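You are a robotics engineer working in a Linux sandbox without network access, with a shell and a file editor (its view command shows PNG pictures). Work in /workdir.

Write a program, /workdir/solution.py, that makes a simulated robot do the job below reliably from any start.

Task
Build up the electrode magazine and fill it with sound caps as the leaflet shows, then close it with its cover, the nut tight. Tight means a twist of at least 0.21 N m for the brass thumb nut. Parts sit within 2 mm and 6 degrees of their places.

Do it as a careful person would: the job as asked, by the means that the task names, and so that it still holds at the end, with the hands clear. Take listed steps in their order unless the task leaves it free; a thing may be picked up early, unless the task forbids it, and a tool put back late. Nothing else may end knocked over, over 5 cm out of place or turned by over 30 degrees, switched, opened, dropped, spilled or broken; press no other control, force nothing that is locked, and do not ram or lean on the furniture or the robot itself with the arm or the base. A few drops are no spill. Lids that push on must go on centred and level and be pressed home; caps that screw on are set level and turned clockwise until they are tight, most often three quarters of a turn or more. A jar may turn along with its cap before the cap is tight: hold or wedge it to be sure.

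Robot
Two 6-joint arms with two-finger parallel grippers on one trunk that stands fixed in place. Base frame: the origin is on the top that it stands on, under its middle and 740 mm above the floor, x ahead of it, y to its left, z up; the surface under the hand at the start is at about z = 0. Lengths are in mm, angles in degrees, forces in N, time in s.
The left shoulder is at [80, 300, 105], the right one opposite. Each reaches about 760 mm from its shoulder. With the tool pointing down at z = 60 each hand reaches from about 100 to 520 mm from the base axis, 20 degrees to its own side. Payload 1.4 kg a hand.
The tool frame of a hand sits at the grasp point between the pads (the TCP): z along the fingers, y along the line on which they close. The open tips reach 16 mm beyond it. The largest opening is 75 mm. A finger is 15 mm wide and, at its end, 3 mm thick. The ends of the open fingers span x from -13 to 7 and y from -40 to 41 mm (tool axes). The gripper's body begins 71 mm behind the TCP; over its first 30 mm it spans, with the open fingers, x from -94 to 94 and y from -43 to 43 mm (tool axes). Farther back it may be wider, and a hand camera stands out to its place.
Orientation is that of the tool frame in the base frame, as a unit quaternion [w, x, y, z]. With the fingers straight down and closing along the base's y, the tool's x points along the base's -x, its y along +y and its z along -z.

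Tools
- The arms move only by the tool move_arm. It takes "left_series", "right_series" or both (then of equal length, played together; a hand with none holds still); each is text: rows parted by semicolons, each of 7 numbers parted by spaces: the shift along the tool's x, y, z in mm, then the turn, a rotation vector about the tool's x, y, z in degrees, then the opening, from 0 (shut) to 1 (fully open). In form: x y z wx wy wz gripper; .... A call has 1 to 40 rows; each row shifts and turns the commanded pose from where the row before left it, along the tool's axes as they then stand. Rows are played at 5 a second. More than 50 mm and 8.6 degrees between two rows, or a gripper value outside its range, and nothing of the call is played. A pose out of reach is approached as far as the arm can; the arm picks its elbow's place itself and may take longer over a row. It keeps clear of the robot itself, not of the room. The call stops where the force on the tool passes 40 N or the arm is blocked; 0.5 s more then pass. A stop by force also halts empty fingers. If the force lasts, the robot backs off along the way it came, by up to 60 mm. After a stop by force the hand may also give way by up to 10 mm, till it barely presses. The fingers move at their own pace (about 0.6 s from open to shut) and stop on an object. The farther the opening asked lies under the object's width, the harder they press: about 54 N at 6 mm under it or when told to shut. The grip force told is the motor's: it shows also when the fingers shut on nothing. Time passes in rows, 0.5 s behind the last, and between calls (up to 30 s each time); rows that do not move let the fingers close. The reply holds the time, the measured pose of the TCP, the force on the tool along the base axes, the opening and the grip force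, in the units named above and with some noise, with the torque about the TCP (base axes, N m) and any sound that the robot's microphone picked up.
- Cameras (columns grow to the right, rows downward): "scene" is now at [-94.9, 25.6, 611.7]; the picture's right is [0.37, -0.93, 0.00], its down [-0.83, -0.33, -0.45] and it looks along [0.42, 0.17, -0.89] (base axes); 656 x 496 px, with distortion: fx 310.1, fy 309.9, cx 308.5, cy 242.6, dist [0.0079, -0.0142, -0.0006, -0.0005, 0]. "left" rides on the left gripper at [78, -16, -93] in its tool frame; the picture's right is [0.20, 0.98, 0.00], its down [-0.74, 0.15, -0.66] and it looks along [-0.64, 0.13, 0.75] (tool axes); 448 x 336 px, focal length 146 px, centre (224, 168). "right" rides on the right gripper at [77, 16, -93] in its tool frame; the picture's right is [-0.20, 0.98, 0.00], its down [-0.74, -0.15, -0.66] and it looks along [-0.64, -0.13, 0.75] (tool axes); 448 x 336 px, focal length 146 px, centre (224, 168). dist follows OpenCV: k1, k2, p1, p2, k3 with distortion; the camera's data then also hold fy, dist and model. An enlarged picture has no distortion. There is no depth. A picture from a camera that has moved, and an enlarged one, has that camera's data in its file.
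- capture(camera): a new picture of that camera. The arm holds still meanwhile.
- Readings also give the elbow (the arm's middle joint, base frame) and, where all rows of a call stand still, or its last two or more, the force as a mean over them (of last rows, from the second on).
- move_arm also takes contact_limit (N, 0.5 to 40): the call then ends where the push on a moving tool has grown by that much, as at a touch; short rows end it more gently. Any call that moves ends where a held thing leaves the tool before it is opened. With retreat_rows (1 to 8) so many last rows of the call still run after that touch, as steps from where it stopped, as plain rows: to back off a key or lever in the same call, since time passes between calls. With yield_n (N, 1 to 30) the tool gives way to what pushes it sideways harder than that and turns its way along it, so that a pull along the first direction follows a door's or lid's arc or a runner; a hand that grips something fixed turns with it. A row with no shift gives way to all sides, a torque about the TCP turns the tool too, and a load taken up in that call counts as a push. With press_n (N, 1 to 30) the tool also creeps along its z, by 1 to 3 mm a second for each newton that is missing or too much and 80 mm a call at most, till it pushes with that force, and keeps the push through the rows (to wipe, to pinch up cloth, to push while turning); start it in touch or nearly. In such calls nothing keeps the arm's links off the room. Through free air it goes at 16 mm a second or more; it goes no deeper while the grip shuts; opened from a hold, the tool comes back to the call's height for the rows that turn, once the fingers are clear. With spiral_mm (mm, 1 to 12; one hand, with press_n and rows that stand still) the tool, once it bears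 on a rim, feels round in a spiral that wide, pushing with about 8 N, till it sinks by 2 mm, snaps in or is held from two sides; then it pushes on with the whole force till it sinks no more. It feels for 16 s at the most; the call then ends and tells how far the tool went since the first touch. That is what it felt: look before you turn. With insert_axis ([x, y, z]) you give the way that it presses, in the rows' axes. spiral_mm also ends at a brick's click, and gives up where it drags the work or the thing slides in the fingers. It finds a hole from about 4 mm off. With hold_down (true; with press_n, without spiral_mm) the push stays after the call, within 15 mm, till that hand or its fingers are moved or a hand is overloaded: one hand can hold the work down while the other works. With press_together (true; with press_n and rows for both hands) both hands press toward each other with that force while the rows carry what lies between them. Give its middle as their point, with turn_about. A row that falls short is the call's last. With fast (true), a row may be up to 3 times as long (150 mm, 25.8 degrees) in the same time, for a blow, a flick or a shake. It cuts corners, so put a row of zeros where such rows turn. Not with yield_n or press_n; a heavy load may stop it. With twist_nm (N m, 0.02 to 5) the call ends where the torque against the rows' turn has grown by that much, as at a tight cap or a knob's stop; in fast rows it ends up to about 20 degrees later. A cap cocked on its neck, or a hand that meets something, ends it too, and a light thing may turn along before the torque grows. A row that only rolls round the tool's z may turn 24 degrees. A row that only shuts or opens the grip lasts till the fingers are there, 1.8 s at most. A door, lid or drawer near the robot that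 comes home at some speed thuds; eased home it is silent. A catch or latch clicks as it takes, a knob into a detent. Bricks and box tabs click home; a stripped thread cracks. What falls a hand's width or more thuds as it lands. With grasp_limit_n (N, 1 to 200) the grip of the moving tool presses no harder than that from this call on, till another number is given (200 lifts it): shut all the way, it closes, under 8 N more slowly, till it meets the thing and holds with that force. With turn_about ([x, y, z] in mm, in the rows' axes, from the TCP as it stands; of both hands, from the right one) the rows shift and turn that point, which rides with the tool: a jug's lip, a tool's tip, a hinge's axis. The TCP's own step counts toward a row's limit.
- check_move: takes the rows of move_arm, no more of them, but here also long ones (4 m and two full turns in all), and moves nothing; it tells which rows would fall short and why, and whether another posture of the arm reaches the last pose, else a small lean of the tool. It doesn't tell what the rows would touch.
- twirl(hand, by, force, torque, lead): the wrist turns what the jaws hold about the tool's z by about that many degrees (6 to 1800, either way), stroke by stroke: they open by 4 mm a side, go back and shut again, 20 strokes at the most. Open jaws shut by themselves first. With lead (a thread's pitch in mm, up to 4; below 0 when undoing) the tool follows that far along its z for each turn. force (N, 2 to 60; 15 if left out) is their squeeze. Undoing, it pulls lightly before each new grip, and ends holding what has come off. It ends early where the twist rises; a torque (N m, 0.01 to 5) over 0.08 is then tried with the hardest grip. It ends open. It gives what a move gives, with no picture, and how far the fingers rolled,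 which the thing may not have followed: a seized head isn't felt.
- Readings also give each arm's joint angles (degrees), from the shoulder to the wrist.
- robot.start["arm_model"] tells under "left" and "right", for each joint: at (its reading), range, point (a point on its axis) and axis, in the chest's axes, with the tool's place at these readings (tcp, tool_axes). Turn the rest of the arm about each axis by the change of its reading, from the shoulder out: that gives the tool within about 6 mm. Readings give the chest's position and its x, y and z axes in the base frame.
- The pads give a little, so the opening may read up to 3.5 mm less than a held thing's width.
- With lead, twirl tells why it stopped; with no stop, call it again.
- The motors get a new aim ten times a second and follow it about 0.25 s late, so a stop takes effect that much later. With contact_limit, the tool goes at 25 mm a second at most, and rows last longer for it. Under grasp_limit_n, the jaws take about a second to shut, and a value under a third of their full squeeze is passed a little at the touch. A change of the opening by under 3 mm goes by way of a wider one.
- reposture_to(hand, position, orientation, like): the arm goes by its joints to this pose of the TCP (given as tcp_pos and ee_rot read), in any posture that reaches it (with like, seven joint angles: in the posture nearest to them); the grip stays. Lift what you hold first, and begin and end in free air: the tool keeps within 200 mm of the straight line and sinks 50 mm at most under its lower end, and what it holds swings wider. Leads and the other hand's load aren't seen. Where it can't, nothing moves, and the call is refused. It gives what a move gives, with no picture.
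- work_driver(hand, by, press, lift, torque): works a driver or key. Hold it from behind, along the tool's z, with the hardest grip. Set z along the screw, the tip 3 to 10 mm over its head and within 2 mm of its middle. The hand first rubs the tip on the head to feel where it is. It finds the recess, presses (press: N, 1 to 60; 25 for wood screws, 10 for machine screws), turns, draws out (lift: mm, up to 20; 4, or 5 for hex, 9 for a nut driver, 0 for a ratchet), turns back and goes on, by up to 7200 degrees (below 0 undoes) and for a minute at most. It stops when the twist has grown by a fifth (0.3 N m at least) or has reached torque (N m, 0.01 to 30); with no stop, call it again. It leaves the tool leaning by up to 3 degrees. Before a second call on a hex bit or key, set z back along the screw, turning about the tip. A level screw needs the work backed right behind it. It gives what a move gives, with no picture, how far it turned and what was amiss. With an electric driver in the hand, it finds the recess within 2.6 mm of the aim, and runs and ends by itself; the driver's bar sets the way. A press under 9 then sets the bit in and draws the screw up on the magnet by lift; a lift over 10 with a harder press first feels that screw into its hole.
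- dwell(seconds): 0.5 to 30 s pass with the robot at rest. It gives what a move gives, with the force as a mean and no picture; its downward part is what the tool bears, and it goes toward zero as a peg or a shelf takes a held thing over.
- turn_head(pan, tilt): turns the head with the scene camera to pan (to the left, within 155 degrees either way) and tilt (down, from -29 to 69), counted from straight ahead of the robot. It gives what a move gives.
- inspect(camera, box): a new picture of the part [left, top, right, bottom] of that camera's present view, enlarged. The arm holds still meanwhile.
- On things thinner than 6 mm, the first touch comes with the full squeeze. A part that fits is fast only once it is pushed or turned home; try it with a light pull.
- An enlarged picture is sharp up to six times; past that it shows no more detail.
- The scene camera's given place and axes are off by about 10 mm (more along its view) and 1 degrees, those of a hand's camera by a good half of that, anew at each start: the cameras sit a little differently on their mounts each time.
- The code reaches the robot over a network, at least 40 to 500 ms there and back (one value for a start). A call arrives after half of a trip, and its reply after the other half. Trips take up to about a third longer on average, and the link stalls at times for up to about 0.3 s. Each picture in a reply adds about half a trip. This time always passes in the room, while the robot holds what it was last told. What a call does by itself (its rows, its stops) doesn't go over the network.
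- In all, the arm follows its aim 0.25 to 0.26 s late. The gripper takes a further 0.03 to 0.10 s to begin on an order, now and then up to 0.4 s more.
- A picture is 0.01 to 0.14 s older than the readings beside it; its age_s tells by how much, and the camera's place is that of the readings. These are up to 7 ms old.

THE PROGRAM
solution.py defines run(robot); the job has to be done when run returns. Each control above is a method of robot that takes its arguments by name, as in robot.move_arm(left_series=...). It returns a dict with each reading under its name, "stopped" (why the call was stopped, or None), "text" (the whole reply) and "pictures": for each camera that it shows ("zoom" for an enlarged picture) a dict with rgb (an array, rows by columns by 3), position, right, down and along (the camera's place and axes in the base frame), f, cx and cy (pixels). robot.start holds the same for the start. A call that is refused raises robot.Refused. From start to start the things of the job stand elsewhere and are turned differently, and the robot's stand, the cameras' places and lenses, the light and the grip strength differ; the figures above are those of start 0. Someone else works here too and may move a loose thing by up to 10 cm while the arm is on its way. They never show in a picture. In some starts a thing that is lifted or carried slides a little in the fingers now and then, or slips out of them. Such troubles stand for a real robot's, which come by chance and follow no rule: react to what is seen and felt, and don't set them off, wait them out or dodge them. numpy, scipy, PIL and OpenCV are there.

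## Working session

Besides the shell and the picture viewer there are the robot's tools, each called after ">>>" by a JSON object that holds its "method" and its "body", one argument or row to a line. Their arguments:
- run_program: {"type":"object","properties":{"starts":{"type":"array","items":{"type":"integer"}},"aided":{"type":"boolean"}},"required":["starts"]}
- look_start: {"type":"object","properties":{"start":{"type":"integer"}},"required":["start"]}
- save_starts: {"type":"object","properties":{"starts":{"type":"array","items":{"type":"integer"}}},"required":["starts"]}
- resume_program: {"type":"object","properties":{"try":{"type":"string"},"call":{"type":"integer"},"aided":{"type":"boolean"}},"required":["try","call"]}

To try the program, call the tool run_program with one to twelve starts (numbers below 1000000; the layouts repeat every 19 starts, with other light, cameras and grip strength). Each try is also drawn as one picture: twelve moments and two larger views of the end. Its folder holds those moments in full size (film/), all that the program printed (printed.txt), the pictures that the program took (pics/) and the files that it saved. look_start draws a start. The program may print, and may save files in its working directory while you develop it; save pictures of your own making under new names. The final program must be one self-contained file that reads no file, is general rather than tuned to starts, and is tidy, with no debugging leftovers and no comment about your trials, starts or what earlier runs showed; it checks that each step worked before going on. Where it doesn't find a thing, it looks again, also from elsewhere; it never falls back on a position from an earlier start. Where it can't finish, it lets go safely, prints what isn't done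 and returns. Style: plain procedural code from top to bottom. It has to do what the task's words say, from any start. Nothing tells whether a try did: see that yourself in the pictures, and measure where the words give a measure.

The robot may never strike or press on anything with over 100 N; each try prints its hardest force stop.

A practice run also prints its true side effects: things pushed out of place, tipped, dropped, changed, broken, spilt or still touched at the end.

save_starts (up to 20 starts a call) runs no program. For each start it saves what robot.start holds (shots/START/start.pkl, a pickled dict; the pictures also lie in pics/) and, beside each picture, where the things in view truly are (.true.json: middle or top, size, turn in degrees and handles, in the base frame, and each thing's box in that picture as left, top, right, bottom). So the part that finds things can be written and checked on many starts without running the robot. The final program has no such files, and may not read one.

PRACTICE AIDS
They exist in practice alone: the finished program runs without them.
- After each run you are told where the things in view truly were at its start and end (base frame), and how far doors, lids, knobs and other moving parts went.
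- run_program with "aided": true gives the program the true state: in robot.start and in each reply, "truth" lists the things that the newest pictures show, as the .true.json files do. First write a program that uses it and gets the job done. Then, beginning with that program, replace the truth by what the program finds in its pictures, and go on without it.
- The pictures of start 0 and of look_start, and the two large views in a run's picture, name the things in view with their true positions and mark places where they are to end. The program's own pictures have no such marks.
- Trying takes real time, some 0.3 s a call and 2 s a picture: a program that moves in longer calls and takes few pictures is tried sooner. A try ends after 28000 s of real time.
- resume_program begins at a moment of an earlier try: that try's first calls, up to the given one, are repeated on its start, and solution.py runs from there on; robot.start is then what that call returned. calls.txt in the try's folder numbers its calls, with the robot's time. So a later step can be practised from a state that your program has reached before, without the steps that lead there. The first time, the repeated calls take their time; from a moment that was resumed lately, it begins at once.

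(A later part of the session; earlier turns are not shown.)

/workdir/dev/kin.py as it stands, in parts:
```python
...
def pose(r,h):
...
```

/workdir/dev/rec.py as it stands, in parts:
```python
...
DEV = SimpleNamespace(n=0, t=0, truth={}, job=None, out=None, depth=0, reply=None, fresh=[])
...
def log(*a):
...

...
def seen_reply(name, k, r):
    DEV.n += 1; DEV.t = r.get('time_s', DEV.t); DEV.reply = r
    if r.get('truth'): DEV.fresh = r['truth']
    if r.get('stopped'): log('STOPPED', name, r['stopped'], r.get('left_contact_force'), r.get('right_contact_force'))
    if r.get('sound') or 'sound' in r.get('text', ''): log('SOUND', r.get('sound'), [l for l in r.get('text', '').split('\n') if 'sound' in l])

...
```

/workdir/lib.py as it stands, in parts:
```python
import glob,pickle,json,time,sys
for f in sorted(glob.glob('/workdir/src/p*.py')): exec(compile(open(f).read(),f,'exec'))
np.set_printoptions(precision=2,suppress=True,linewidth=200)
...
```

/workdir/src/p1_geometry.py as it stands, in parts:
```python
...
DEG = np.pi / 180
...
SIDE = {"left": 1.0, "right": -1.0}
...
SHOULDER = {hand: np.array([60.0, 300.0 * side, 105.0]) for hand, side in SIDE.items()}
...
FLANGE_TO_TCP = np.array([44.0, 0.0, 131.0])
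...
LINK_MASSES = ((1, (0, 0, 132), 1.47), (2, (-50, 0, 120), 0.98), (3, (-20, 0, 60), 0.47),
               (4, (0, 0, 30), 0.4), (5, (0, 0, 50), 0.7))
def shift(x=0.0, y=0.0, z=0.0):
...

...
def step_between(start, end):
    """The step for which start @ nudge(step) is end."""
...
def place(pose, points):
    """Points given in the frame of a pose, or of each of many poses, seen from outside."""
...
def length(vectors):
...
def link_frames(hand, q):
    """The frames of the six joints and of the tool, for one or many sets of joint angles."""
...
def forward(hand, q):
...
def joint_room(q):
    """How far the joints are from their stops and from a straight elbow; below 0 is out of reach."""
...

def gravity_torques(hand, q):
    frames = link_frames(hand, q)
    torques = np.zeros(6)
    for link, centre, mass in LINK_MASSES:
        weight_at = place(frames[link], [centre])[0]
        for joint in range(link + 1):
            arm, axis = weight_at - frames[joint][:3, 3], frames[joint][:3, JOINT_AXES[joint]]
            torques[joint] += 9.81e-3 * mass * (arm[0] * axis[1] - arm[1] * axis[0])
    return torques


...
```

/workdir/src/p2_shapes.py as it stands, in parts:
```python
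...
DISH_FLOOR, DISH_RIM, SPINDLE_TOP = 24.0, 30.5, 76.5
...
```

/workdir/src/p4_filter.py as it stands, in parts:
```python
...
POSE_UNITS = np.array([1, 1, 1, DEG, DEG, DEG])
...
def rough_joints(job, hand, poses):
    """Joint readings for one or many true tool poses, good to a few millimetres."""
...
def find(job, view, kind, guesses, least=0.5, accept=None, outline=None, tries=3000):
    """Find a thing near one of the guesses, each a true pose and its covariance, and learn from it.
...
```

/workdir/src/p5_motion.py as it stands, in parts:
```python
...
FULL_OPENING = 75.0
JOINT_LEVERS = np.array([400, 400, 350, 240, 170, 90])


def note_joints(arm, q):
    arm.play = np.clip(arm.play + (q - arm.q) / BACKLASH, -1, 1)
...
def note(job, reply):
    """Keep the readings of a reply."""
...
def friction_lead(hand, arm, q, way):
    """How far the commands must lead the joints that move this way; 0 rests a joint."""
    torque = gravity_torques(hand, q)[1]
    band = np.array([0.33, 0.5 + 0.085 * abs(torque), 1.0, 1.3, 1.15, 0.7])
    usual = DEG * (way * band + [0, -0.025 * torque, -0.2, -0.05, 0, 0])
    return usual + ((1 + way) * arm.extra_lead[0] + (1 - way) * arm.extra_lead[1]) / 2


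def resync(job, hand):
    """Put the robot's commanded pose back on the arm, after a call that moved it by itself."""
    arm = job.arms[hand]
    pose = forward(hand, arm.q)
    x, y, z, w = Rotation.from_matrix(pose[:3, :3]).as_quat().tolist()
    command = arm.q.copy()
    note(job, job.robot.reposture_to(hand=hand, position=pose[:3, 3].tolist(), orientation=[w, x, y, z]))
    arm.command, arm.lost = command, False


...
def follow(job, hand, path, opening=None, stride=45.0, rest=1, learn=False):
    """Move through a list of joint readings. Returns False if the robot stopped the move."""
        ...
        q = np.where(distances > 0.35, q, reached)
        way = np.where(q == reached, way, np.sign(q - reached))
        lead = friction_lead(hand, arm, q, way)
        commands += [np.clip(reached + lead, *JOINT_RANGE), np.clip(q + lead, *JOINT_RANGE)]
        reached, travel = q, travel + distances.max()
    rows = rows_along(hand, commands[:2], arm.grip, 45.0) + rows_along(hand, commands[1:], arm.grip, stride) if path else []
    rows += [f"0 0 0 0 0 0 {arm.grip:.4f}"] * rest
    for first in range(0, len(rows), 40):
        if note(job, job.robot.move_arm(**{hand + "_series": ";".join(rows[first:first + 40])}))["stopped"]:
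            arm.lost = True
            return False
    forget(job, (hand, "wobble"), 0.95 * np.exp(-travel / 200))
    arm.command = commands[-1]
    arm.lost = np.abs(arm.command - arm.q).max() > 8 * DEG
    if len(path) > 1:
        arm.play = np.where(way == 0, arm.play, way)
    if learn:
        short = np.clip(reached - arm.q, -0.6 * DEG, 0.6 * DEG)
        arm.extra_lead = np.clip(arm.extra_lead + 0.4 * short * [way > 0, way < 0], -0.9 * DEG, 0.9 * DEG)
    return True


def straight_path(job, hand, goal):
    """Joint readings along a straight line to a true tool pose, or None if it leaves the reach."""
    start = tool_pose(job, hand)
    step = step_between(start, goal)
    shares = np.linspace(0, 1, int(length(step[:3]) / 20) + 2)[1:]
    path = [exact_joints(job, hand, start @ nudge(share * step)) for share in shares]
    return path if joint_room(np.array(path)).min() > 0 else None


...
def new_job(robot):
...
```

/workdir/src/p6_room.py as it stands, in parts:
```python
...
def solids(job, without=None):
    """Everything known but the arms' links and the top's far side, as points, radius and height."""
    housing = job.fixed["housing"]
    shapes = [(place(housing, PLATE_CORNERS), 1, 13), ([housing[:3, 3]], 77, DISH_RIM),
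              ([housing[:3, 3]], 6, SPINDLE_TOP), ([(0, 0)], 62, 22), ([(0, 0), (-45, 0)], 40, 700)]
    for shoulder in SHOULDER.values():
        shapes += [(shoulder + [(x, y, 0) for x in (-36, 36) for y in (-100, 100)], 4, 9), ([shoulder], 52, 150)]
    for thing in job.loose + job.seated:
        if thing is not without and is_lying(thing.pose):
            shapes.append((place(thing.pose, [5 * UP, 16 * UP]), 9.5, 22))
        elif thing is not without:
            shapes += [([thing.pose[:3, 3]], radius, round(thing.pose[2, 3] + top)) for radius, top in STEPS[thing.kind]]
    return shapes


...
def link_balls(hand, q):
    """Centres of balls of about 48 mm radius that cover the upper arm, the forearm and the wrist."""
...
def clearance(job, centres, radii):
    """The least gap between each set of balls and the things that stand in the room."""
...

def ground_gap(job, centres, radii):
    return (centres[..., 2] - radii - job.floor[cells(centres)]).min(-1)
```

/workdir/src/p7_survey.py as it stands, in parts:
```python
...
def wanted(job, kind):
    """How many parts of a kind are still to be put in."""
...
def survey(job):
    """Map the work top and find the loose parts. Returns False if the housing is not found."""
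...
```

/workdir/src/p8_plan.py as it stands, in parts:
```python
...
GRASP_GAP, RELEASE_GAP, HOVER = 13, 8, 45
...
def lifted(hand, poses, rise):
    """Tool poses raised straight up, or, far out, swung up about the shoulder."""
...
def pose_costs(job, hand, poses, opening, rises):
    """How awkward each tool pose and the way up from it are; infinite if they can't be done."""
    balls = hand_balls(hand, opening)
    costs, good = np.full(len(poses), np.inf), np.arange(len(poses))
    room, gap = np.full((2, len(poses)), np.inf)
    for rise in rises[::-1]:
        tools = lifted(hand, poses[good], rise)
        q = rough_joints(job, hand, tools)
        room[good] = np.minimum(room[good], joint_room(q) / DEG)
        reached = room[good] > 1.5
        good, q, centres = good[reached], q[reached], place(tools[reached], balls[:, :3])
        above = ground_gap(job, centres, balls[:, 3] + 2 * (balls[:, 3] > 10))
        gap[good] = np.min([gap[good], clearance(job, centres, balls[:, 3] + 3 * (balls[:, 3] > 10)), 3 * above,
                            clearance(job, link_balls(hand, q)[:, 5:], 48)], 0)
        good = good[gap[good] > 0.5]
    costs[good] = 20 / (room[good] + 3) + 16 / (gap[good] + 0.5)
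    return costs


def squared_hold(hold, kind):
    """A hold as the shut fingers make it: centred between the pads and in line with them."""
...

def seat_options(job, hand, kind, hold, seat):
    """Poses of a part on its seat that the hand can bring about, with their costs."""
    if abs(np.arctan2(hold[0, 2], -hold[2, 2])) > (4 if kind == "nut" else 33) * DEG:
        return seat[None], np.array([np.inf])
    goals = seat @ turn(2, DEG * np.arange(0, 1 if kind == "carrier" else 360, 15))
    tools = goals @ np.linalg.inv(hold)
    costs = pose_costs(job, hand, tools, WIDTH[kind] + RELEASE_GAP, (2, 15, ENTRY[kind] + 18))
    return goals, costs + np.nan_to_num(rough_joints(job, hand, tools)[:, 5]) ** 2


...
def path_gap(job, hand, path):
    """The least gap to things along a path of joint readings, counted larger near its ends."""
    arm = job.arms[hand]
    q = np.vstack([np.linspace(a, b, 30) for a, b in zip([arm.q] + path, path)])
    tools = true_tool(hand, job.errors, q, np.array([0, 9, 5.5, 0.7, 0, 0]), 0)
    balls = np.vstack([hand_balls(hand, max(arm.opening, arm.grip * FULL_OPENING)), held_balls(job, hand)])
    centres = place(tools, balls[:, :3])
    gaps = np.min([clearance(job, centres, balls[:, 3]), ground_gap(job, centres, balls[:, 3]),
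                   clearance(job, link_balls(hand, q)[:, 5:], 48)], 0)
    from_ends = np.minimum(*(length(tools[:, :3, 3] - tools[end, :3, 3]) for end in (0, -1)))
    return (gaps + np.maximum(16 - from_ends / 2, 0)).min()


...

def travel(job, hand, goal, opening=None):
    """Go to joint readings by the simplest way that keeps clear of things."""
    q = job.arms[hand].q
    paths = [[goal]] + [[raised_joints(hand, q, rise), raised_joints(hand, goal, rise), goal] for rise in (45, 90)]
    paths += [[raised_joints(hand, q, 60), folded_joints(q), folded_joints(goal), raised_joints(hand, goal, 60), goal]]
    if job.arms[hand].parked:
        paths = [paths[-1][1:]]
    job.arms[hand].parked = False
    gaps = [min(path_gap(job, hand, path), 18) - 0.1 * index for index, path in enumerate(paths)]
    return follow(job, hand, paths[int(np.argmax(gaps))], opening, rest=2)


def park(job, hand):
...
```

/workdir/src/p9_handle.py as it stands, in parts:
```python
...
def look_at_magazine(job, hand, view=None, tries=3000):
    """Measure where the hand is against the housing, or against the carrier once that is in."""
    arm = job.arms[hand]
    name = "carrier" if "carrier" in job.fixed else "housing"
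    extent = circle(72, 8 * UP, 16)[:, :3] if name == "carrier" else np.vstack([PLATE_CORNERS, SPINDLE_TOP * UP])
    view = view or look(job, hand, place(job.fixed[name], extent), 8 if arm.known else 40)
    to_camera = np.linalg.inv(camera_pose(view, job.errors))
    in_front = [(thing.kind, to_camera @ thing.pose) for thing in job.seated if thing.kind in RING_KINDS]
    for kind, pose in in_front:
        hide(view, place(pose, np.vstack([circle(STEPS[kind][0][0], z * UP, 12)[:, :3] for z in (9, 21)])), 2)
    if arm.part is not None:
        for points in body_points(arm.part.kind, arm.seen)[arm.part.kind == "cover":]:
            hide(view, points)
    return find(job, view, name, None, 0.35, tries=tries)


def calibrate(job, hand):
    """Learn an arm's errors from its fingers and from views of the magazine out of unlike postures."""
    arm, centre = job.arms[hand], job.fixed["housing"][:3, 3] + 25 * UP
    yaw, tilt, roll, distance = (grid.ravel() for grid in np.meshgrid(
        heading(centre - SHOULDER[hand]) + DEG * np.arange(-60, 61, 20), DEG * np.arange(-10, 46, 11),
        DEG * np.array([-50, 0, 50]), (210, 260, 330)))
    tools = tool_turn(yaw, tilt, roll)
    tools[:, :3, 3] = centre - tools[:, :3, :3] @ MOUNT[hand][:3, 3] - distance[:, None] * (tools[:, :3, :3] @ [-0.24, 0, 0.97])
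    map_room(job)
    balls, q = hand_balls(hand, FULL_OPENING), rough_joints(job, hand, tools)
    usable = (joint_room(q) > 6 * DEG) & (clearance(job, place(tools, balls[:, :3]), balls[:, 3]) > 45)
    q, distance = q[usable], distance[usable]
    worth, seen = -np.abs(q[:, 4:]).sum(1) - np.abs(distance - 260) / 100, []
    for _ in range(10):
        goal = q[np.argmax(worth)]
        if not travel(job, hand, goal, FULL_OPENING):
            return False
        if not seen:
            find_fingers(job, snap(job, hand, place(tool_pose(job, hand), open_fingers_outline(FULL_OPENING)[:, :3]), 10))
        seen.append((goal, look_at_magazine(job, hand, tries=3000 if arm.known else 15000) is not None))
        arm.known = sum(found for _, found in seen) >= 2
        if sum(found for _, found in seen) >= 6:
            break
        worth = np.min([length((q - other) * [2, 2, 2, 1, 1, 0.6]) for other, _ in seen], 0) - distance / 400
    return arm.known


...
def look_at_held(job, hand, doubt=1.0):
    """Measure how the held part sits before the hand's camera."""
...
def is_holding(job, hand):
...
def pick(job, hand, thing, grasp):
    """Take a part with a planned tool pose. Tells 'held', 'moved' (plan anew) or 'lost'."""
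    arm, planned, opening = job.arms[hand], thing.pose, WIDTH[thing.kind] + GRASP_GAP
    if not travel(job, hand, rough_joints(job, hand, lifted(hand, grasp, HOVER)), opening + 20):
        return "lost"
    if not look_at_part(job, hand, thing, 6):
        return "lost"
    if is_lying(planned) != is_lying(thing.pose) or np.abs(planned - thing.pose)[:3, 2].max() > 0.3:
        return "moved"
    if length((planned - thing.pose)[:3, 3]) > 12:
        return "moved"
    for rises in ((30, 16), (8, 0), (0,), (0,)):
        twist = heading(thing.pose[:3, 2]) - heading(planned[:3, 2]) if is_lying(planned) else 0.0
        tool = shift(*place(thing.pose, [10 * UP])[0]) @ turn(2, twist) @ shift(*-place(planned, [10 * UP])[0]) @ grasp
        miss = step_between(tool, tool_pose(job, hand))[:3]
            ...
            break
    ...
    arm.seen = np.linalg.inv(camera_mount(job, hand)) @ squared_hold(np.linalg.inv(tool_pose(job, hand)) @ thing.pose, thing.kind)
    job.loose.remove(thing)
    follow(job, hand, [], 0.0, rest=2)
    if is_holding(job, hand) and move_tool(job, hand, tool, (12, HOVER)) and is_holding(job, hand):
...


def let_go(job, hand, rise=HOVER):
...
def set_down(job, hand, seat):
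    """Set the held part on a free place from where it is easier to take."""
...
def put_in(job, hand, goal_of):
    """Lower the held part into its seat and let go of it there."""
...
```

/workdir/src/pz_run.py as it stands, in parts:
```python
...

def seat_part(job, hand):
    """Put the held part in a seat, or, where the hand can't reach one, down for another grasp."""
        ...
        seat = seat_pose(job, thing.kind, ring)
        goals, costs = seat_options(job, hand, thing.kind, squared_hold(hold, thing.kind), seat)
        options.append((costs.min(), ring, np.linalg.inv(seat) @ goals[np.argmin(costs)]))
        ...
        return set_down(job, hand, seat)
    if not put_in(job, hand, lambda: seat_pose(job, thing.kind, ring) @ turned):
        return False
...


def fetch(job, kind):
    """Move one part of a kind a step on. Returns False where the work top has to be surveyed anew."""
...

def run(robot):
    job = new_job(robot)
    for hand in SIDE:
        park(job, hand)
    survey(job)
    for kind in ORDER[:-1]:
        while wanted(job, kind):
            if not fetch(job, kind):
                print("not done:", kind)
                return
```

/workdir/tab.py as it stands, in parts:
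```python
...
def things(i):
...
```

```bash
cd /workdir; python3 - <<'EOF'
def sub(path,old,new,count=1):
    s=open(path).read();assert old in s,(path,old);open(path,'w').write(s.replace(old,new,count))
p='/workdir/src/'
sub(p+'p1_geometry.py','''def gravity_torques(hand, q):
    frames = link_frames(hand, q)
    torques = np.zeros(6)
    for link, centre, mass in LINK_MASSES:''','''def gravity_torques(hand, q, masses=LINK_MASSES):
    frames = link_frames(hand, q)
    torques = np.zeros(6)
    for link, centre, mass in masses:''')
sub(p+'p5_motion.py','''JOINT_LEVERS = np.array([400, 400, 350, 240, 170, 90])
''','''JOINT_LEVERS = np.array([400, 400, 350, 240, 170, 90])
JOINT_STIFFNESS = np.array([80, 80, 80, 10, 10, 10])
MASS = {"copper": 0.03, "silver": 0.03, "red": 0.01, "nut": 0.08, "cover": 0.07, "carrier": 0.19}
''')
sub(p+'p5_motion.py','''    return usual + ((1''','''    if arm.part is not None:
        usual -= gravity_torques(hand, q, [(5, FLANGE_TO_TCP + [0, 0, 15], MASS[arm.part.kind])]) / JOINT_STIFFNESS
    return usual + ((1''')
sub(p+'p5_motion.py','''    command = arm.q.copy()
    note(job, job.robot.reposture_to(hand=hand, position=pose[:3, 3].tolist(), orientation=[w, x, y, z]))
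    arm.command, arm.lost = command, False
''','''    arm.command = arm.q
    try:
        note(job, job.robot.reposture_to(hand=hand, position=pose[:3, 3].tolist(), orientation=[w, x, y, z]))
        arm.lost = False
    except job.robot.Refused:
        arm.lost = True
''')
sub(p+'p5_motion.py','''        if note(job, job.robot.move_arm(**{hand + "_series": ";".join(rows[first:first + 40])}))["stopped"]:
''','''        reply = note(job, job.robot.move_arm(**{hand + "_series": ";".join(rows[first:first + 40])}))
        if reply["stopped"] or "out of reach" in reply["text"]:
''')
sub(p+'p5_motion.py','''    arm.lost = np.abs(arm.command - arm.q).max() > 8 * DEG
''','''    arm.lost |= np.abs(arm.command - arm.q).max() > 8 * DEG
''')
sub(p+'p5_motion.py','''def straight_path(''','''def is_allowed(job, hand, path):
    """Whether the robot would go through these joint readings without meeting itself."""
    arm = job.arms[hand]
    q = np.vstack([np.linspace(a, b, 40 // len(path), endpoint=False) for a, b in zip([arm.command] + path, path)] + [path[-1]])
    steps = step_between(forward(hand, q[:-1]), forward(hand, q[1:])) / POSE_UNITS
    rows = [" ".join(f"{value:.3f}" for value in (*step, arm.grip)) for step in steps]
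    return "fall short" not in job.robot.check_move(**{hand + "_series": ";".join(rows)})["text"]


def straight_path(''')
sub(p+'p6_room.py','''([(0, 0), (-45, 0)], 40, 700)]''','''([(0, 0), (-45, 0)], 44, 700)]''')
sub(p+'p6_room.py','''def ground_gap(''','''def own_gap(hand, q, centres, radii):
    """The least gap between each set of balls and the room that the robot keeps round this arm's upper part."""
    upper = place(np.linalg.inv(link_frames(hand, q)[1]), centres)
    from_upper = np.hypot(length(upper[..., :2]), np.maximum(np.abs(upper[..., 2] - 132) - 132, 0)) - 46
    from_base = np.hypot(length((centres - SHOULDER[hand])[..., :2]), np.maximum(centres[..., 2] - 55, 0)) - 66
    return (np.minimum(from_upper, from_base) - radii).min(-1)


def ground_gap(''')
sub(p+'p8_plan.py','''                            clearance(job, link_balls(hand, q)[:, 5:], 48)], 0)
        good''','''                            clearance(job, link_balls(hand, q)[:, 5:], 48), own_gap(hand, q, centres, balls[:, 3])], 0)
        good''')
sub(p+'p8_plan.py','''def seat_options(job, hand, kind, hold, seat):''','''def seat_options(job, hand, kind, hold, seat, slack=0):''')
sub(p+'p8_plan.py','''(4 if kind == "nut" else 33) * DEG''','''((2 if kind == "nut" else 32) + slack) * DEG''')
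sub(p+'p8_plan.py','''                   clearance(job, link_balls(hand, q)[:, 5:], 48)], 0)
    from_ends''','''                   clearance(job, link_balls(hand, q)[:, 5:], 48), own_gap(hand, q, centres, balls[:, 3]) + 10], 0)
    from_ends''')
sub(p+'p8_plan.py','''def travel(job, hand, goal, opening=None):
    """Go to joint readings by the simplest way that keeps clear of things."""''','''def travel(job, hand, goal, opening=None, onward=()):
    """Go to joint readings by the simplest way that keeps clear of things, if the way onward is open too."""''')
sub(p+'p8_plan.py','''    job.arms[hand].parked = False
    gaps = [min(path_gap(job, hand, path), 18) - 0.1 * index for index, path in enumerate(paths)]
    return follow(job, hand, paths[int(np.argmax(gaps))], opening, rest=2)
''','''    gaps = np.array([min(path_gap(job, hand, path), 18) - 0.1 * index for index, path in enumerate(paths)])
    for index in np.argsort(-gaps):
        if gaps[index] > min(gaps.max() - 1, 6) and is_allowed(job, hand, paths[index] + list(onward)):
            job.arms[hand].parked = False
            return follow(job, hand, paths[index], opening, rest=2)
    return False
''')
sub(p+'p9_handle.py','''    usable = (joint_room(q) > 6 * DEG) & (clearance(job, place(tools, balls[:, :3]), balls[:, 3]) > 45)
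''','''    centres = place(tools, balls[:, :3])
    usable = ((joint_room(q) > 6 * DEG) & (clearance(job, centres, balls[:, 3]) > 45)
              & (own_gap(hand, q, centres, balls[:, 3]) > 30))
''')
sub(p+'p9_handle.py','''    if not travel(job, hand, rough_joints(job, hand, lifted(hand, grasp, HOVER)), opening + 20):
        return "lost"
''','''    if not travel(job, hand, rough_joints(job, hand, lifted(hand, grasp, HOVER)), opening + 8, [rough_joints(job, hand, grasp)]):
        job.failed_grasps.append(grasp)
        return "moved"
''')
sub(p+'p9_handle.py','''    job.loose.remove(thing)
''','''    job.loose = [other for other in job.loose if other is not thing]
''')
sub(p+'p9_handle.py','''    return find(job, view, name, None, 0.35, tries=tries)''','''    return find(job, view, name, None, 0.4, tries=tries)''')
sub(p+'pz_run.py','''squared_hold(hold, thing.kind), seat)''','''squared_hold(hold, thing.kind), seat, 5)''')
s=open(p+'pz_run.py').read()
s=s[:s.index('def run(')]+'''def run(robot):
    job = new_job(robot)
    for _ in range(5):
        for hand, arm in job.arms.items():
            if arm.part is not None and not (is_holding(job, hand) and set_down(job, hand, job.fixed["housing"])):
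                arm.part = None
            park(job, hand)
        going = survey(job)
        for kind in ORDER:
            while going and wanted(job, kind):
                going = fetch(job, kind)
        if going:
            return
    print("not done")
'''
s=s.replace('''    if not put_in(job, hand, lambda''','''    if thing.kind == "nut":
        return screw_on(job, hand, turned)
    if not put_in(job, hand, lambda''')
s=s.replace('''def seat_part(''','''def screw_on(job, hand, turned):
    arm = job.arms[hand]
    put_in(job, hand, lambda: job.fixed["housing"] @ shift(z=SPINDLE_TOP - 3) @ turned)
    for by in (180, 360, 720, 720, 720, 720, 720):
        reply = note(job, job.robot.twirl(hand=hand, by=by, force=15, torque=0.3, lead=1.25))
        arm.lost = True
        look_at_magazine(job, hand)
        look_at_held(job, hand, 3)
    job.seated.append(arm.part)
    arm.part.ring = None
    return let_go(job, hand)


def seat_part(''')
open(p+'pz_run.py','w').write(s)
sub('/workdir/dev/rec.py','''    if r.get('sound')''','''    if name == 'twirl' or 'out of reach' in r.get('text', '') or 'fall short' in r.get('text', ''): log(name.upper(), [l for l in r['text'].split('\\n') if not l.startswith(('left_', 'right_', 'chest', 'head', 'time'))], [r.get(h + n) for h in SIDE for n in ('_contact_force', '_torque') if not DEV.job.arms[h].parked])
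    if r.get('sound')''')
sub('/workdir/dev/rec.py','''r.get('sound'), [l''','''[l''')
EOF
cat > dev/nutonly.py <<'EOF'


ORDER = ("carrier", "cover", "nut")
EOF
./build.sh dev/nutonly.py dev/rec.py
```

```text
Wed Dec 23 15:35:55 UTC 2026
```

>>> {"method": "run_program", "body": {
  "starts": [1,2,6,11],
  "aided": true
}}

```text
start 1: the program ran to its end; ended at 569 s after 360 calls; force stops 0; side effects: none; picture: runs/017_start1/film.png
truly, at the start (base frame, mm): black cap carrier middle [241.0, 49.0, 13.0], turned -177.0 degrees; red end stop middle [394.0, -143.0, 11.0], turned -99.0 degrees; domed copper cap middle [117.0, -147.0, 11.0], turned 77.0 degrees; domed copper cap middle [474.0, -221.0, 11.0], turned -20.0 degrees; pointed silver cap middle [207.0, -603.0, 12.0], turned 123.0 degrees; domed copper cap middle [344.0, -595.0, 11.0], turned -139.0 degrees; pointed silver cap middle [299.0, -588.0, 12.0], turned -36.0 degrees; domed copper cap middle [436.0, -306.0, 11.0], turned -40.0 degrees; domed copper cap middle [425.0, -208.0, 11.0], turned 25.0 degrees; pointed silver cap middle [184.0, -303.0, 8.0], turned -168.0 degrees; domed copper cap middle [413.0, -258.0, 11.0], turned 64.0 degrees; clear magazine cover middle [317.0, 264.0, 8.0], turned 127.0 degrees; brass thumb nut middle [150.0, -258.0, 9.0], turned -6.0 degrees; burnt welding cap middle [299.0, -353.0, 14.0], turned -90.0 degrees; blue cap tray middle [275.0, -425.0, 5.0], turned -90.0 degrees; burnt welding cap middle [251.0, -449.0, 14.0], turned -90.0 degrees
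truly, at the end (base frame, mm): black cap carrier middle [265.0, -190.0, 37.0], turned -90.0 degrees; red end stop middle [394.0, -143.0, 11.0], turned -99.0 degrees; domed copper cap middle [117.0, -147.0, 11.0], turned 77.0 degrees; domed copper cap middle [474.0, -221.0, 11.0], turned -20.0 degrees; pointed silver cap middle [207.0, -603.0, 12.0], turned 123.0 degrees; domed copper cap middle [344.0, -595.0, 11.0], turned -139.0 degrees; pointed silver cap middle [196.0, -455.0, 16.0], turned 17.0 degrees; pointed silver cap middle [299.0, -588.0, 12.0], turned -36.0 degrees; domed copper cap middle [436.0, -306.0, 11.0], turned -40.0 degrees; domed copper cap middle [425.0, -208.0, 11.0], turned 25.0 degrees; pointed silver cap middle [184.0, -303.0, 8.0], turned -168.0 degrees; domed copper cap middle [413.0, -258.0, 11.0], turned 64.0 degrees; clear magazine cover middle [265.0, -190.0, 57.0], turned 107.0 degrees; brass thumb nut middle [150.0, -258.0, 9.0], turned -6.0 degrees; burnt welding cap middle [299.0, -353.0, 14.0], turned -90.0 degrees; blue cap tray middle [275.0, -425.0, 5.0], turned -90.0 degrees
not done

start 2: the program ran to its end; ended at 421 s after 352 calls; force stops 0; side effects: none; picture: runs/017_start2/film.png
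truly, at the start (base frame, mm): black cap carrier middle [179.0, -5.0, 13.0], turned 3.0 degrees; red end stop middle [161.0, -404.0, 11.0], turned 19.0 degrees; domed copper cap middle [470.0, -399.0, 11.0], turned 119.0 degrees; domed copper cap middle [472.0, -356.0, 11.0], turned 43.0 degrees; pointed silver cap middle [198.0, -126.0, 12.0], turned 23.0 degrees; domed copper cap middle [391.0, -492.0, 15.0], turned -163.0 degrees; pointed silver cap middle [385.0, -629.0, 12.0], turned -157.0 degrees; pointed silver cap middle [460.0, -573.0, 12.0], turned 136.0 degrees; domed copper cap middle [510.0, -457.0, 11.0], turned -29.0 degrees; domed copper cap middle [281.0, -647.0, 11.0], turned 76.0 degrees; pointed silver cap middle [449.0, -206.0, 12.0], turned 125.0 degrees; domed copper cap middle [334.0, -460.0, 15.0], turned 141.0 degrees; clear magazine cover middle [269.0, 183.0, 8.0], turned 169.0 degrees; brass thumb nut middle [393.0, -93.0, 9.0], turned -34.0 degrees; burnt welding cap middle [301.0, -499.0, 14.0], turned -90.0 degrees; blue cap tray middle [325.0, -475.0, 5.0], turned -90.0 degrees
truly, at the end (base frame, mm): black cap carrier middle [315.0, -240.0, 37.0], turned -90.0 degrees; red end stop middle [161.0, -404.0, 11.0], turned 19.0 degrees; pointed silver cap middle [198.0, -126.0, 12.0], turned 23.0 degrees; pointed silver cap middle [449.0, -206.0, 12.0], turned 125.0 degrees; clear magazine cover middle [315.0, -240.0, 57.0], turned 118.0 degrees; brass thumb nut middle [393.0, -93.0, 9.0], turned -34.0 degrees; leaflet middle [645.0, -255.0, 133.0], turned -89.0 degrees
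not done

start 6: the program ran to its end; ended at 713 s after 317 calls; force stops 0; side effects: none; picture: runs/017_start6/film.png
truly, at the start (base frame, mm): black cap carrier middle [154.0, -169.0, 13.0], turned -7.0 degrees; red end stop middle [684.0, -238.0, 11.0], turned -23.0 degrees; domed copper cap middle [614.0, -107.0, 11.0], turned 96.0 degrees; domed copper cap middle [315.0, -336.0, 11.0], turned 150.0 degrees; pointed silver cap middle [484.0, -88.0, 12.0], turned 84.0 degrees; domed copper cap middle [425.0, -421.0, 11.0], turned -10.0 degrees; pointed silver cap middle [384.0, -304.0, 12.0], turned 6.0 degrees; pointed silver cap middle [538.0, -323.0, 16.0], turned 126.0 degrees; domed copper cap middle [650.0, -161.0, 11.0], turned 110.0 degrees; domed copper cap middle [511.0, -383.0, 15.0], turned -25.0 degrees; pointed silver cap middle [668.0, -346.0, 16.0], turned 16.0 degrees; domed copper cap middle [473.0, -40.0, 11.0], turned -106.0 degrees; clear magazine cover middle [142.0, 145.0, 8.0], turned -107.0 degrees; brass thumb nut middle [564.0, -66.0, 9.0], turned 159.0 degrees; burnt welding cap middle [532.0, -250.0, 14.0], turned -45.0 degrees; blue cap tray middle [566.0, -318.0, 5.0], turned -45.0 degrees
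truly, at the end (base frame, mm): black cap carrier middle [392.0, -159.0, 37.0], turned -45.0 degrees; domed copper cap middle [614.0, -107.0, 11.0], turned 96.0 degrees; domed copper cap middle [315.0, -336.0, 11.0], turned 150.0 degrees; pointed silver cap middle [484.0, -88.0, 12.0], turned 84.0 degrees; domed copper cap middle [425.0, -421.0, 11.0], turned -10.0 degrees; pointed silver cap middle [384.0, -304.0, 12.0], turned 6.0 degrees; pointed silver cap middle [538.0, -323.0, 16.0], turned 126.0 degrees; domed copper cap middle [650.0, -161.0, 11.0], turned 110.0 degrees; domed copper cap middle [511.0, -383.0, 15.0], turned -25.0 degrees; domed copper cap middle [473.0, -40.0, 11.0], turned -106.0 degrees; clear magazine cover middle [392.0, -159.0, 59.0], turned -160.0 degrees; brass thumb nut middle [373.0, -105.0, 59.0], turned 59.0 degrees; burnt welding cap middle [532.0, -250.0, 14.0], turned -45.0 degrees; blue cap tray middle [566.0, -318.0, 5.0], turned -45.0 degrees; burnt welding cap middle [566.0, -352.0, 14.0], turned -45.0 degrees; leaflet middle [715.0, 85.0, 133.0], turned -44.0 degrees

start 11: the program ran to its end; ended at 472 s after 300 calls; force stops 0; side effects: none; picture: runs/017_start11/film.png
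truly, at the start (base frame, mm): black cap carrier middle [414.0, 357.0, 13.0], turned 42.0 degrees; red end stop middle [455.0, -54.0, 11.0], turned 72.0 degrees; domed copper cap middle [280.0, 210.0, 11.0], turned -178.0 degrees; domed copper cap middle [445.0, 8.0, 11.0], turned -115.0 degrees; pointed silver cap middle [127.0, 170.0, 12.0], turned -100.0 degrees; domed copper cap middle [414.0, -68.0, 11.0], turned 62.0 degrees; pointed silver cap middle [250.0, 111.0, 12.0], turned 143.0 degrees; pointed silver cap middle [187.0, 69.0, 16.0], turned -139.0 degrees; domed copper cap middle [104.0, 50.0, 11.0], turned -135.0 degrees; domed copper cap middle [259.0, 261.0, 11.0], turned 93.0 degrees; pointed silver cap middle [380.0, -103.0, 12.0], turned 58.0 degrees; domed copper cap middle [519.0, 9.0, 11.0], turned -144.0 degrees; clear magazine cover middle [629.0, 413.0, 8.0], turned -129.0 degrees; brass thumb nut middle [596.0, 90.0, 9.0], turned 176.0 degrees; hand brush middle [297.0, -524.0, 39.0], turned -57.0 degrees; leaflet middle [652.0, -80.0, 133.0], turned -128.0 degrees
truly, at the end (base frame, mm): black cap carrier middle [371.0, 138.0, 37.0], turned -135.0 degrees; red end stop middle [455.0, -54.0, 11.0], turned 72.0 degrees; domed copper cap middle [280.0, 210.0, 11.0], turned -178.0 degrees; domed copper cap middle [445.0, 8.0, 11.0], turned -115.0 degrees; pointed silver cap middle [127.0, 170.0, 12.0], turned -100.0 degrees; domed copper cap middle [414.0, -68.0, 11.0], turned 62.0 degrees; pointed silver cap middle [250.0, 111.0, 12.0], turned 143.0 degrees; pointed silver cap middle [187.0, 69.0, 16.0], turned -139.0 degrees; domed copper cap middle [104.0, 50.0, 11.0], turned -135.0 degrees; domed copper cap middle [259.0, 261.0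, 11.0], turned 93.0 degrees; pointed silver cap middle [380.0, -103.0, 12.0], turned 58.0 degrees; domed copper cap middle [519.0, 9.0, 11.0], turned -144.0 degrees; clear magazine cover middle [371.0, 137.0, 57.0], turned -156.0 degrees; brass thumb nut middle [263.0, 419.0, 9.0], turned -63.0 degrees; burnt welding cap middle [280.0, -2.0, 14.0], turned -135.0 degrees
not done
```

```bash
cd /workdir; for s in 1 6; do echo == $s; grep -v 'survey\|calibrate' runs/017_start$s/log.txt | awk '/plan_grasp -> cover/{f=1} f' | cut -c1-250 | head -75; done
```

```text
== 1
 103  151.1 plan_grasp -> cover [310.8 278.1   8. ] lean 0.01 left tilt 24.00 q [-11.   -7.9 135.4  38.6 -19.7 -53.6]
 108  169.1   find_fingers -> True
 109  169.1   look_at_magazine -> sup 0.70 surp 1.54 n 308 [14.5 22.6  9.4  2.8 -1.1 -1.2]
 112  174.0   look_at_magazine -> sup 0.57 surp 1.23 n 296 [-0.1  3.4  0.3  0.2 -0.1 -0.1]
 115  180.7   look_at_magazine -> sup 0.76 surp 3.60 n 302 [-2.7 -1.4 -3.5 -0.6  0.   0.1]
 118  185.5   look_at_magazine -> sup 0.73 surp 7.11 n 301 [-2.  -2.5 -0.6 -0.2 -0.2  0.3]
 121  189.8   look_at_magazine -> sup 0.72 surp 6.75 n 307 [ 3.1 -0.  -1.5 -0.1 -0.4 -0.2]
 124  194.7   look_at_magazine -> sup 0.76 surp 1.46 n 290 [-0.6  0.2  1.2  0.2  0.1  0. ]
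 124  194.7 plan_grasp -> cover [310.8 278.1   8. ] lean 0.01 left tilt 24.00 q [ -1.8  -7.7 135.4  36.4  20.6  51.2]
 124  194.7 pick left
 127  199.5   look_at_part -> sup 0.56 surp 0.49 n 150 [ 1.   1.5 -0.   0.1  0.1 -0.1] cover [311.5 279.1   8. ] lean 0.02 true [317.0, 264.0, 8.0] tilt 0
 128  202.2   move_tool -> True [30 16] miss [-0.4  0.5 -0.7] F [-0.1, -0.8, 2.8]
 129  202.2   look_at_part -> sup 0.50 surp 0.18 n 142 [-0.2 -0.1  0.1  0.  -0.1  0. ] cover [311.5 279.    8. ] lean 0.01 true [317.0, 264.0, 8.0] tilt 0
 130  204.6   move_tool -> True [8 0] miss [ 1.   0.3 -0.7] F [0.4, 1.3, 2.8]
 131  204.6   look_at_part -> sup 0.51 surp 0.27 n 138 [-0.2 -0.8  0.1 -0.  -0.   0. ] cover [311.3 278.5   8. ] lean 0.01 true [317.0, 264.0, 8.0] tilt 0
 133  208.9   move_tool -> True [12 45] miss [-1.8  1.  -3.5] F [-0.8, 1.8, -6.7]
 134  208.9   look_at_held -> sup 0.63 surp 0.01 n 130 [ 0.1  0.  -0.  -0.1  0.2 -0. ] rel [ -49.3 -455.8   42.5] lean 0.59 yaw 123.39 open 32.10 true [314.0, 265.0, 50.0] tilt 1
 134  208.9 pick -> held
 134  208.9 seat_part left
 134  208.9   put_in left
 137  213.7     look_at_magazine -> sup 0.72 surp 6.76 n 307 [-2.  -1.1 -0.3 -0.1 -0.   0.3] rel [ 5.9  3.7 91.5] lean 5.21 yaw 103.94 open 32.10 true [259.0, -193.0, 99.0] tilt 5
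 138  213.7     look_at_held -> sup 0.48 surp 0.16 n 130 [-0.3 -0.1 -0.1  0.1 -0.2 -0. ] rel [ 6.1  3.5 91.3] lean 5.46 yaw 103.94 open 32.10 true [259.0, -193.0, 99.0] tilt 5
 139  216.8     move_tool -> True [36 30] miss [-2.8  1.3 -0.8] F [-6.6, 12.0, -6.8]
 140  216.8     look_at_magazine -> sup 0.76 surp 18.06 n 283 [ 2.1  0.9 -0.   0.1 -0.2 -0.2] rel [ 0.2  0.3 77. ] lean 3.16 yaw 104.80 open 32.10 true [265.0, -190.0, 85.0] tilt 3
 141  219.6     move_tool -> True [27.  13.5  0. ] miss [-1.3  0.3  1.1] F [-5.1, 14.8, -4.6]
 142  219.6     look_at_magazine -> sup 0.74 surp 3.51 n 250 [ 0.9 -0.1 -0.  -0.  -0.  -0.1] rel [ 0.5 -0.3 50. ] lean 0.13 yaw 104.86 open 32.10 true [265.0, -190.0, 58.0] tilt 0
 143  219.6     look_at_held -> sup 0.38 surp 0.17 n 130 [ 0.3  0.1  0.2 -0.1  0.3 -0. ] rel [ 0.3 -0.1 50.1] lean 0.19 yaw 104.86 open 32.10 true [265.0, -190.0, 58.0] tilt 0
 143  219.6   put_in -> True
 143  219.6   let_go left
 145  224.9     move_tool -> True [12 25 45] miss [-0.3  2.1 -5. ] F [4.2, -10.8, 2.2]
 145  224.9   let_go -> True
 145  224.9 seat_part -> True
 145  224.9 plan_grasp -> nut [ 159.2 -248.7    9. ] lean 0.00 right tilt 0.00 q [ 12.4 -33.5 151.   59.2  -0.1  37.4]
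 147  235.3 pick right
 148  235.3   CHECK_MOVE ["right hand would fall short: row 24, 25, 26, 27, 28, 29, 30, 31, 32, 33, 34, 35, 36, 37, 38, 39, 40 (row 24: the arm would meet the robot's body; short by 3.0 mm and 1.0 degrees; no clear posture reaches the last pose from 
 148  235.3   travel -> False
 148  235.3 pick -> moved
 148  235.3 plan_grasp -> nut [ 159.2 -248.7    9. ] lean 0.00 right tilt 0.00 q [ 12.4 -33.5 151.   59.2  -0.1  37.4]
 148  235.3 pick right
 149  235.3   CHECK_MOVE ["right hand would fall short: row 24, 25, 26, 27, 28, 29, 30, 31, 32, 33, 34, 35, 36, 37, 38, 39, 40 (row 24: the arm would meet the robot's body; short by 3.0 mm and 1.0 degrees; no clear posture reaches the last pose from 
 149  235.3   travel -> False
 149  235.3 pick -> moved
 149  235.3 plan_grasp -> nut [ 159.2 -248.7    9. ] lean 0.00 right tilt 0.00 q [ 12.4 -33.5 151.   59.2  -0.1  37.4]
 149  235.3 pick right
 150  235.3   CHECK_MOVE ["right hand would fall short: row 24, 25, 26, 27, 28, 29, 30, 31, 32, 33, 34, 35, 36, 37, 38, 39, 40 (row 24: the arm would meet the robot's body; short by 3.0 mm and 1.0 degrees; no clear posture reaches the last pose from 
 150  235.3   travel -> False
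 150  235.3 pick -> moved
 150  235.3 plan_grasp -> nut [ 159.2 -248.7    9. ] lean 0.00 right tilt 0.00 q [ 12.4 -33.5 151.   59.2  -0.1  37.4]
 150  235.3 pick right
 151  235.3   CHECK_MOVE ["right hand would fall short: row 24, 25, 26, 27, 28, 29, 30, 31, 32, 33, 34, 35, 36, 37, 38, 39, 40 (row 24: the arm would meet the robot's body; short by 3.0 mm and 1.0 degrees; no clear posture reaches the last pose from 
 151  235.3   travel -> False
 151  235.3 pick -> moved
 151  235.3 plan_grasp -> nut [ 159.2 -248.7    9. ] lean 0.00 right tilt 0.00 q [ 12.4 -33.5 151.   59.2  -0.1  37.4]
 151  235.3 pick right
 152  235.3   CHECK_MOVE ["right hand would fall short: row 24, 25, 26, 27, 28, 29, 30, 31, 32, 33, 34, 35, 36, 37, 38, 39, 40 (row 24: the arm would meet the robot's body; short by 3.0 mm and 1.0 degrees; no clear posture reaches the last pose from 
 152  235.3   travel -> False
 152  235.3 pick -> moved
 152  235.3 plan_grasp -> nut [ 159.2 -248.7    9. ] lean 0.00 left tilt 46.00 q [-83.1  37.1  86.5   8.7  -7.   -9.9]
 152  235.3 pick left
 153  235.3   CHECK_MOVE ["left hand would fall short: row 39, 40 (row 39: the arm would meet the robot's body; short by 4.0 mm and 0.0 degrees; no clear posture reaches the last pose from here; it does with the tool turned by [-4.0, 9.0, -11.0] degr
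 153  235.3   travel -> False
 153  235.3 pick -> moved
 153  235.3 plan_grasp -> nut [ 159.2 -248.7    9. ] lean 0.00 right tilt 0.00 q [ 12.4 -33.5 151.   59.2  -0.1  37.4]
 153  235.3 pick right
 154  235.3   CHECK_MOVE ["right hand would fall short: row 24, 25, 26, 27, 28, 29, 30, 31, 32, 33, 34, 35, 36, 37, 38, 39, 40 (row 24: the arm would meet the robot's body; short by 3.0 mm and 1.0 degrees; no clear posture reaches the last pose from 
 154  235.3   travel -> False
 154  235.3 pick -> moved
 154  235.3 plan_grasp -> nut [ 159.2 -248.7    9. ] lean 0.00 right tilt 20.00 q [-10.4 -14.8 147.7  60.6 -10.8  33. ]
 154  235.3 pick right
 155  235.3   CHECK_MOVE ["right hand would fall short: row 25, 26, 27, 28, 29, 30, 31, 32, 33, 34, 35, 36, 37, 38, 39, 40 (row 25: the arm would meet the robot's body; short by 5.0 mm and 2.0 degrees; another posture of the arm reaches the last pose
 155  235.3   travel -> False
 155  235.3 pick -> moved
 155  235.3 plan_grasp -> nut [ 159.2 -248.7    9. ] lean 0.00 right tilt 30.00 q [ 82.3  -6.8 147.6  61.   15.4 -29.4]
 155  235.3 pick right
 156  235.3   CHECK_MOVE ["right hand would fall short: row 24, 25, 26, 27, 28, 29, 30, 31, 32, 33, 34, 35, 36, 37, 38, 39, 40 (row 24: the arm would meet the robot's body; short by 9.0 mm and 2.0 degrees; no clear posture reaches the last pose from 
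== 6
 101  114.8 plan_grasp -> cover [141. 149.   8.] lean 0.01 right tilt 16.00 q [78.9 37.7 77.1 50.9  1.   1.9]
 101  114.8 pick right
 104  119.1   look_at_part -> sup 0.57 surp 0.95 n 146 [-1.6 -0.6  1.   0.3  0.   0. ] cover [139.6 147.5   8. ] lean 0.01 true [142.0, 145.0, 8.0] tilt 0
 105  121.3   move_tool -> True [30 16] miss [-0.  -1.1 -3.4] F [1.0, -0.3, 2.1]
 106  121.3   look_at_part -> sup 0.56 surp 0.91 n 140 [-1.3  0.2  0.1  0.1 -0.   0. ] cover [138.6 147.2   8. ] lean 0.03 true [142.0, 145.0, 8.0] tilt 0
 107  123.4   move_tool -> True [8 0] miss [0.3 0.6 0.9] F [0.1, -1.0, 2.3]
 108  123.4   look_at_part -> sup 0.52 surp 0.37 n 139 [-0.3  0.3 -0.   0.1 -0.   0. ] cover [138.4 147.2   8. ] lean 0.04 true [142.0, 145.0, 8.0] tilt 0
 110  126.9   move_tool -> True [12 45] miss [ 1.3 -1.1 -4.9] F [0.2, 0.2, -5.3]
 111  126.9   look_at_held -> sup 0.65 surp 0.03 n 129 [-0.   0.   0.1 -0.2 -0.  -0. ] rel [ -34.5 -391.6   39.8] lean 0.56 yaw -146.06 open 32.20 true [142.0, 143.0, 46.0] tilt 1
 111  126.9 pick -> held
 111  126.9 seat_part right
 111  126.9   put_in right
 114  130.9     look_at_magazine -> sup 0.88 surp 2.57 n 283 [ 1.3 -0.6  0.1 -0.  -0.  -0. ] rel [ 1.4 -1.9 93.2] lean 0.60 yaw 164.73 open 32.20 true [391.0, -158.0, 101.0] tilt 1
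 115  130.9     look_at_held -> sup 0.55 surp 0.00 n 129 [-0.  0. -0. -0. -0. -0.] rel [ 1.5 -2.  93.2] lean 0.59 yaw 164.73 open 32.20 true [390.0, -158.0, 101.0] tilt 1
 116  133.1     move_tool -> True [36 30] miss [2.2 1.1 2.6] F [0.4, 1.4, 2.8]
 117  133.1     look_at_magazine -> sup 0.88 surp 2.05 n 272 [ 0.5  0.3 -0.3  0.  -0.1 -0.1] rel [-2.7  0.7 81.7] lean 0.53 yaw 165.15 open 32.20 true [395.0, -157.0, 90.0] tilt 0
 118  135.6     move_tool -> True [27.  13.5  0. ] miss [-0.4 -0.1  0.9] F [-0.5, 1.4, 1.9]
 119  135.6     look_at_magazine -> sup 0.89 surp 1.13 n 240 [ 0.2 -0.3  0.1 -0.   0.   0. ] rel [ 0.2  0.3 49.8] lean 0.14 yaw 165.03 open 32.20 true [393.0, -159.0, 58.0] tilt 0
 120  135.6     look_at_held -> sup 0.51 surp 0.00 n 129 [ 0. -0.  0.  0.  0.  0.] rel [ 0.2  0.4 49.8] lean 0.09 yaw 165.02 open 32.20 true [393.0, -159.0, 58.0] tilt 0
 120  135.6   put_in -> True
 120  135.6   let_go right
 122  139.1     move_tool -> True [12 25 45] miss [-0.5  0.7  0.3] F [0.5, -1.1, -4.6]
 122  139.1   let_go -> True
 122  139.1 seat_part -> True
 122  139.1 plan_grasp -> nut [565.6 -57.5   9. ] lean 0.00 right tilt 31.00 q [28.  53.3 52.3 49.3 17.3 31.2]
 122  139.1 pick right
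 125  142.2   look_at_part -> sup 0.58 surp 0.94 n 125 [ 1.8 -0.4 -1.2 -0.1  0.1 -0. ] nut [567.7 -57.7   8.9] lean 0.00 true [564.0, -66.0, 9.0] tilt 0
 126  144.4   move_tool -> True [30 16] miss [ 1.2 -0.9  4.5] F [-12.1, -8.6, -2.6]
 127  144.4   look_at_part -> sup 0.52 surp 0.25 n 135 [-0.4 -0.1 -0.2 -0.  -0.  -0. ] nut [567.3 -57.8   8.9] lean 0.01 true [564.0, -66.0, 9.0] tilt 0
 128  146.2   move_tool -> True [8 0] miss [-1.6 -1.3 -4.2] F [3.1, 0.6, 1.6]
 129  146.2   look_at_part -> sup 0.46 surp 3.97 n 143 [-0.9  0.4  1.1  0.1 -0.2  0. ] nut [566.1 -57.7   9. ] lean 0.02 true [564.0, -66.0, 9.0] tilt 0
 130  147.9   move_tool -> True [0] miss [-0.6 -1.5 -5.7] F [8.6, 4.4, -1.1]
 131  147.9   look_at_part -> sup 0.47 surp 1.13 n 143 [-0.1 -0.2  0.5  0.  -0.1 -0. ] nut [565.8 -58.    9.1] lean 0.02 true [564.0, -66.0, 9.0] tilt 0
 132  149.6   move_tool -> True [0] miss [ 1.8 -0.2 -1.2] F [10.9, 6.5, -0.3]
 133  149.6   look_at_part -> sup 0.46 surp 0.06 n 141 [ 0.1 -0.  -0.   0.  -0.  -0. ] nut [565.8 -58.    9.1] lean 0.03 true [564.0, -66.0, 9.0] tilt 0
 135  153.1   move_tool -> True [12 45] miss [ 1.4 -1.2 -0.8] F [10.7, 4.3, -0.2]
 136  153.1   look_at_held -> sup 0.57 surp 0.65 n 107 [ 1.5 -0.1 -0.6 -0.2 -0.5  0. ] rel [-193.5   59.6   44.2] lean 5.10 yaw 129.43 open 30.40 true [569.0, -65.0, 53.0] tilt 5
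 136  153.1 pick -> held
 136  153.1 seat_part right
 136  153.1   set_down right
 139  159.0     move_tool -> True [20.   8.  -0.5] miss [0.7 0.3 1.1] F [-0.1, 1.3, 3.6]
 139  159.0     let_go right
 141  162.2       move_tool -> True [12 25 45] miss [ 0.3 -0.2  2.4] F [-0.8, 1.6, -4.3]
 141  162.2     let_go -> True
 141  162.2   set_down -> True
 141  162.2 seat_part -> True
 141  162.2 plan_grasp -> nut [264.  -8.   9.] lean 0.00 right tilt 0.00 q [ 61.3  21.2 103.   57.3   1.  -91.1]
 141  162.2 pick right
 144  166.1   look_at_part -> sup 0.45 surp 2.43 n 119 [-2.2 -1.  -1.2  0.1  0.2 -0. ] nut [265.2  -9.7   8.9] lean 0.00 true [264.0, -14.0, 9.0] tilt 0
 145  168.2   move_tool -> True [30 16] miss [0.9 0.7 0.1] F [-1.5, 0.9, 3.4]
 146  168.2   look_at_part -> none nut [265.2  -9.7   8.9] lean 0.00 true [264.0, -14.0, 9.0] tilt 0
 147  170.3   move_tool -> True [45] miss [ 0.5  1.6 -0.8] F [0.5, -0.5, -4.7]
 147  170.3 pick -> lost
 201  220.0 plan_grasp -> nut [264.4  -9.    9. ] lean 0.00 right tilt 0.00 q [ 61.1  21.1 103.2  57.3   1.  -91.1]
 201  220.0 pick right
 205  232.1   look_at_part -> sup 0.54 surp 4.36 n 119 [ 1.9 -0.8 -1.6 -0.2  0.1 -0. ] nut [266.9  -8.8   8.9] lean 0.00 true [264.0, -14.0, 9.0] tilt 0
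 206  234.2   move_tool -> True [30 16] miss [-1.   1.5 -0.1] F [-0.9, 1.1, 2.5]
 207  234.2   look_at_part -> none nut [266.9  -8.8   8.9] lean 0.00 true [264.0, -14.0, 9.0] tilt 0
 208  236.3   move_tool -> True [45] miss [-1.   0.5  1.1] F [-0.7, -0.6, -3.3]
 208  236.3 pick -> lost
 231  251.2 plan_grasp -> nut [264.3  -9.    9. ] lean 0.00 right tilt 0.00 q [ 61.1  21.1 103.3  57.3   1.  -91.1]
 231  251.2 pick right
 235  274.1   look_at_part -> sup 0.57 surp 3.47 n 119 [ 1.7 -0.4 -1.4 -0.2  0.1 -0. ] nut [266.5  -8.6   8.9] lean 0.00 true [264.0, -14.0, 9.0] tilt 0
 236  276.2   move_tool -> True [30 16] miss [-1.   1.2 -1.9] F [-0.4, 1.1, 3.3]
 237  276.2   look_at_part -> sup 0.59 surp 0.49 n 119 [-1.4  0.3 -0.1 -0.   0.   0. ] nut [265.4  -8.1   8.9] lean 0.00 true [264.0, -14.0, 9.0] tilt 0
 238  277.9   move_tool -> True [8 0] miss [-0.5  0.5 -2.8] F [-1.1, 0.3, 2.7]
 239  277.9   look_at_part -> none nut [265.4  -8.1   8.9] lean 0.00 true [264.0, -14.0, 9.0] tilt 0
 240  280.3   move_tool -> True [45] miss [ 0.7  1.2 -0.7] F [-1.3, 0.1, -2.5]
 240  280.3 pick -> lost
 265  297.2 plan_grasp -> nut [264.4  -8.8   9. ] lean 0.00 right tilt 0.00 q [ 61.2  21.1 103.3  57.3   1.  -91.1]
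 265  297.2 pick right
 269  319.8   look_at_part -> sup 0.56 surp 2.99 n 119 [ 2.3 -0.7 -1.2 -0.2  0.1 -0. ] nut [267.1  -8.7   8.9] lean 0.00 true [264.0, -14.0, 9.0] tilt 0
 270  321.9   move_tool -> True [30 16] miss [0.6 1.7 0.5] F [-1.9, 1.7, 3.5]
 271  321.9   look_at_part -> sup 0.58 surp 1.01 n 119 [-2.   0.5 -0.2 -0.   0.   0. ] nut [265.5  -8.2   8.9] lean 0.00 true [264.0, -14.0, 9.0] tilt 0
 272  323.9   move_tool -> True [8 0] miss [-0.8  1.1 -0.4] F [2.2, 0.0, 2.2]
```

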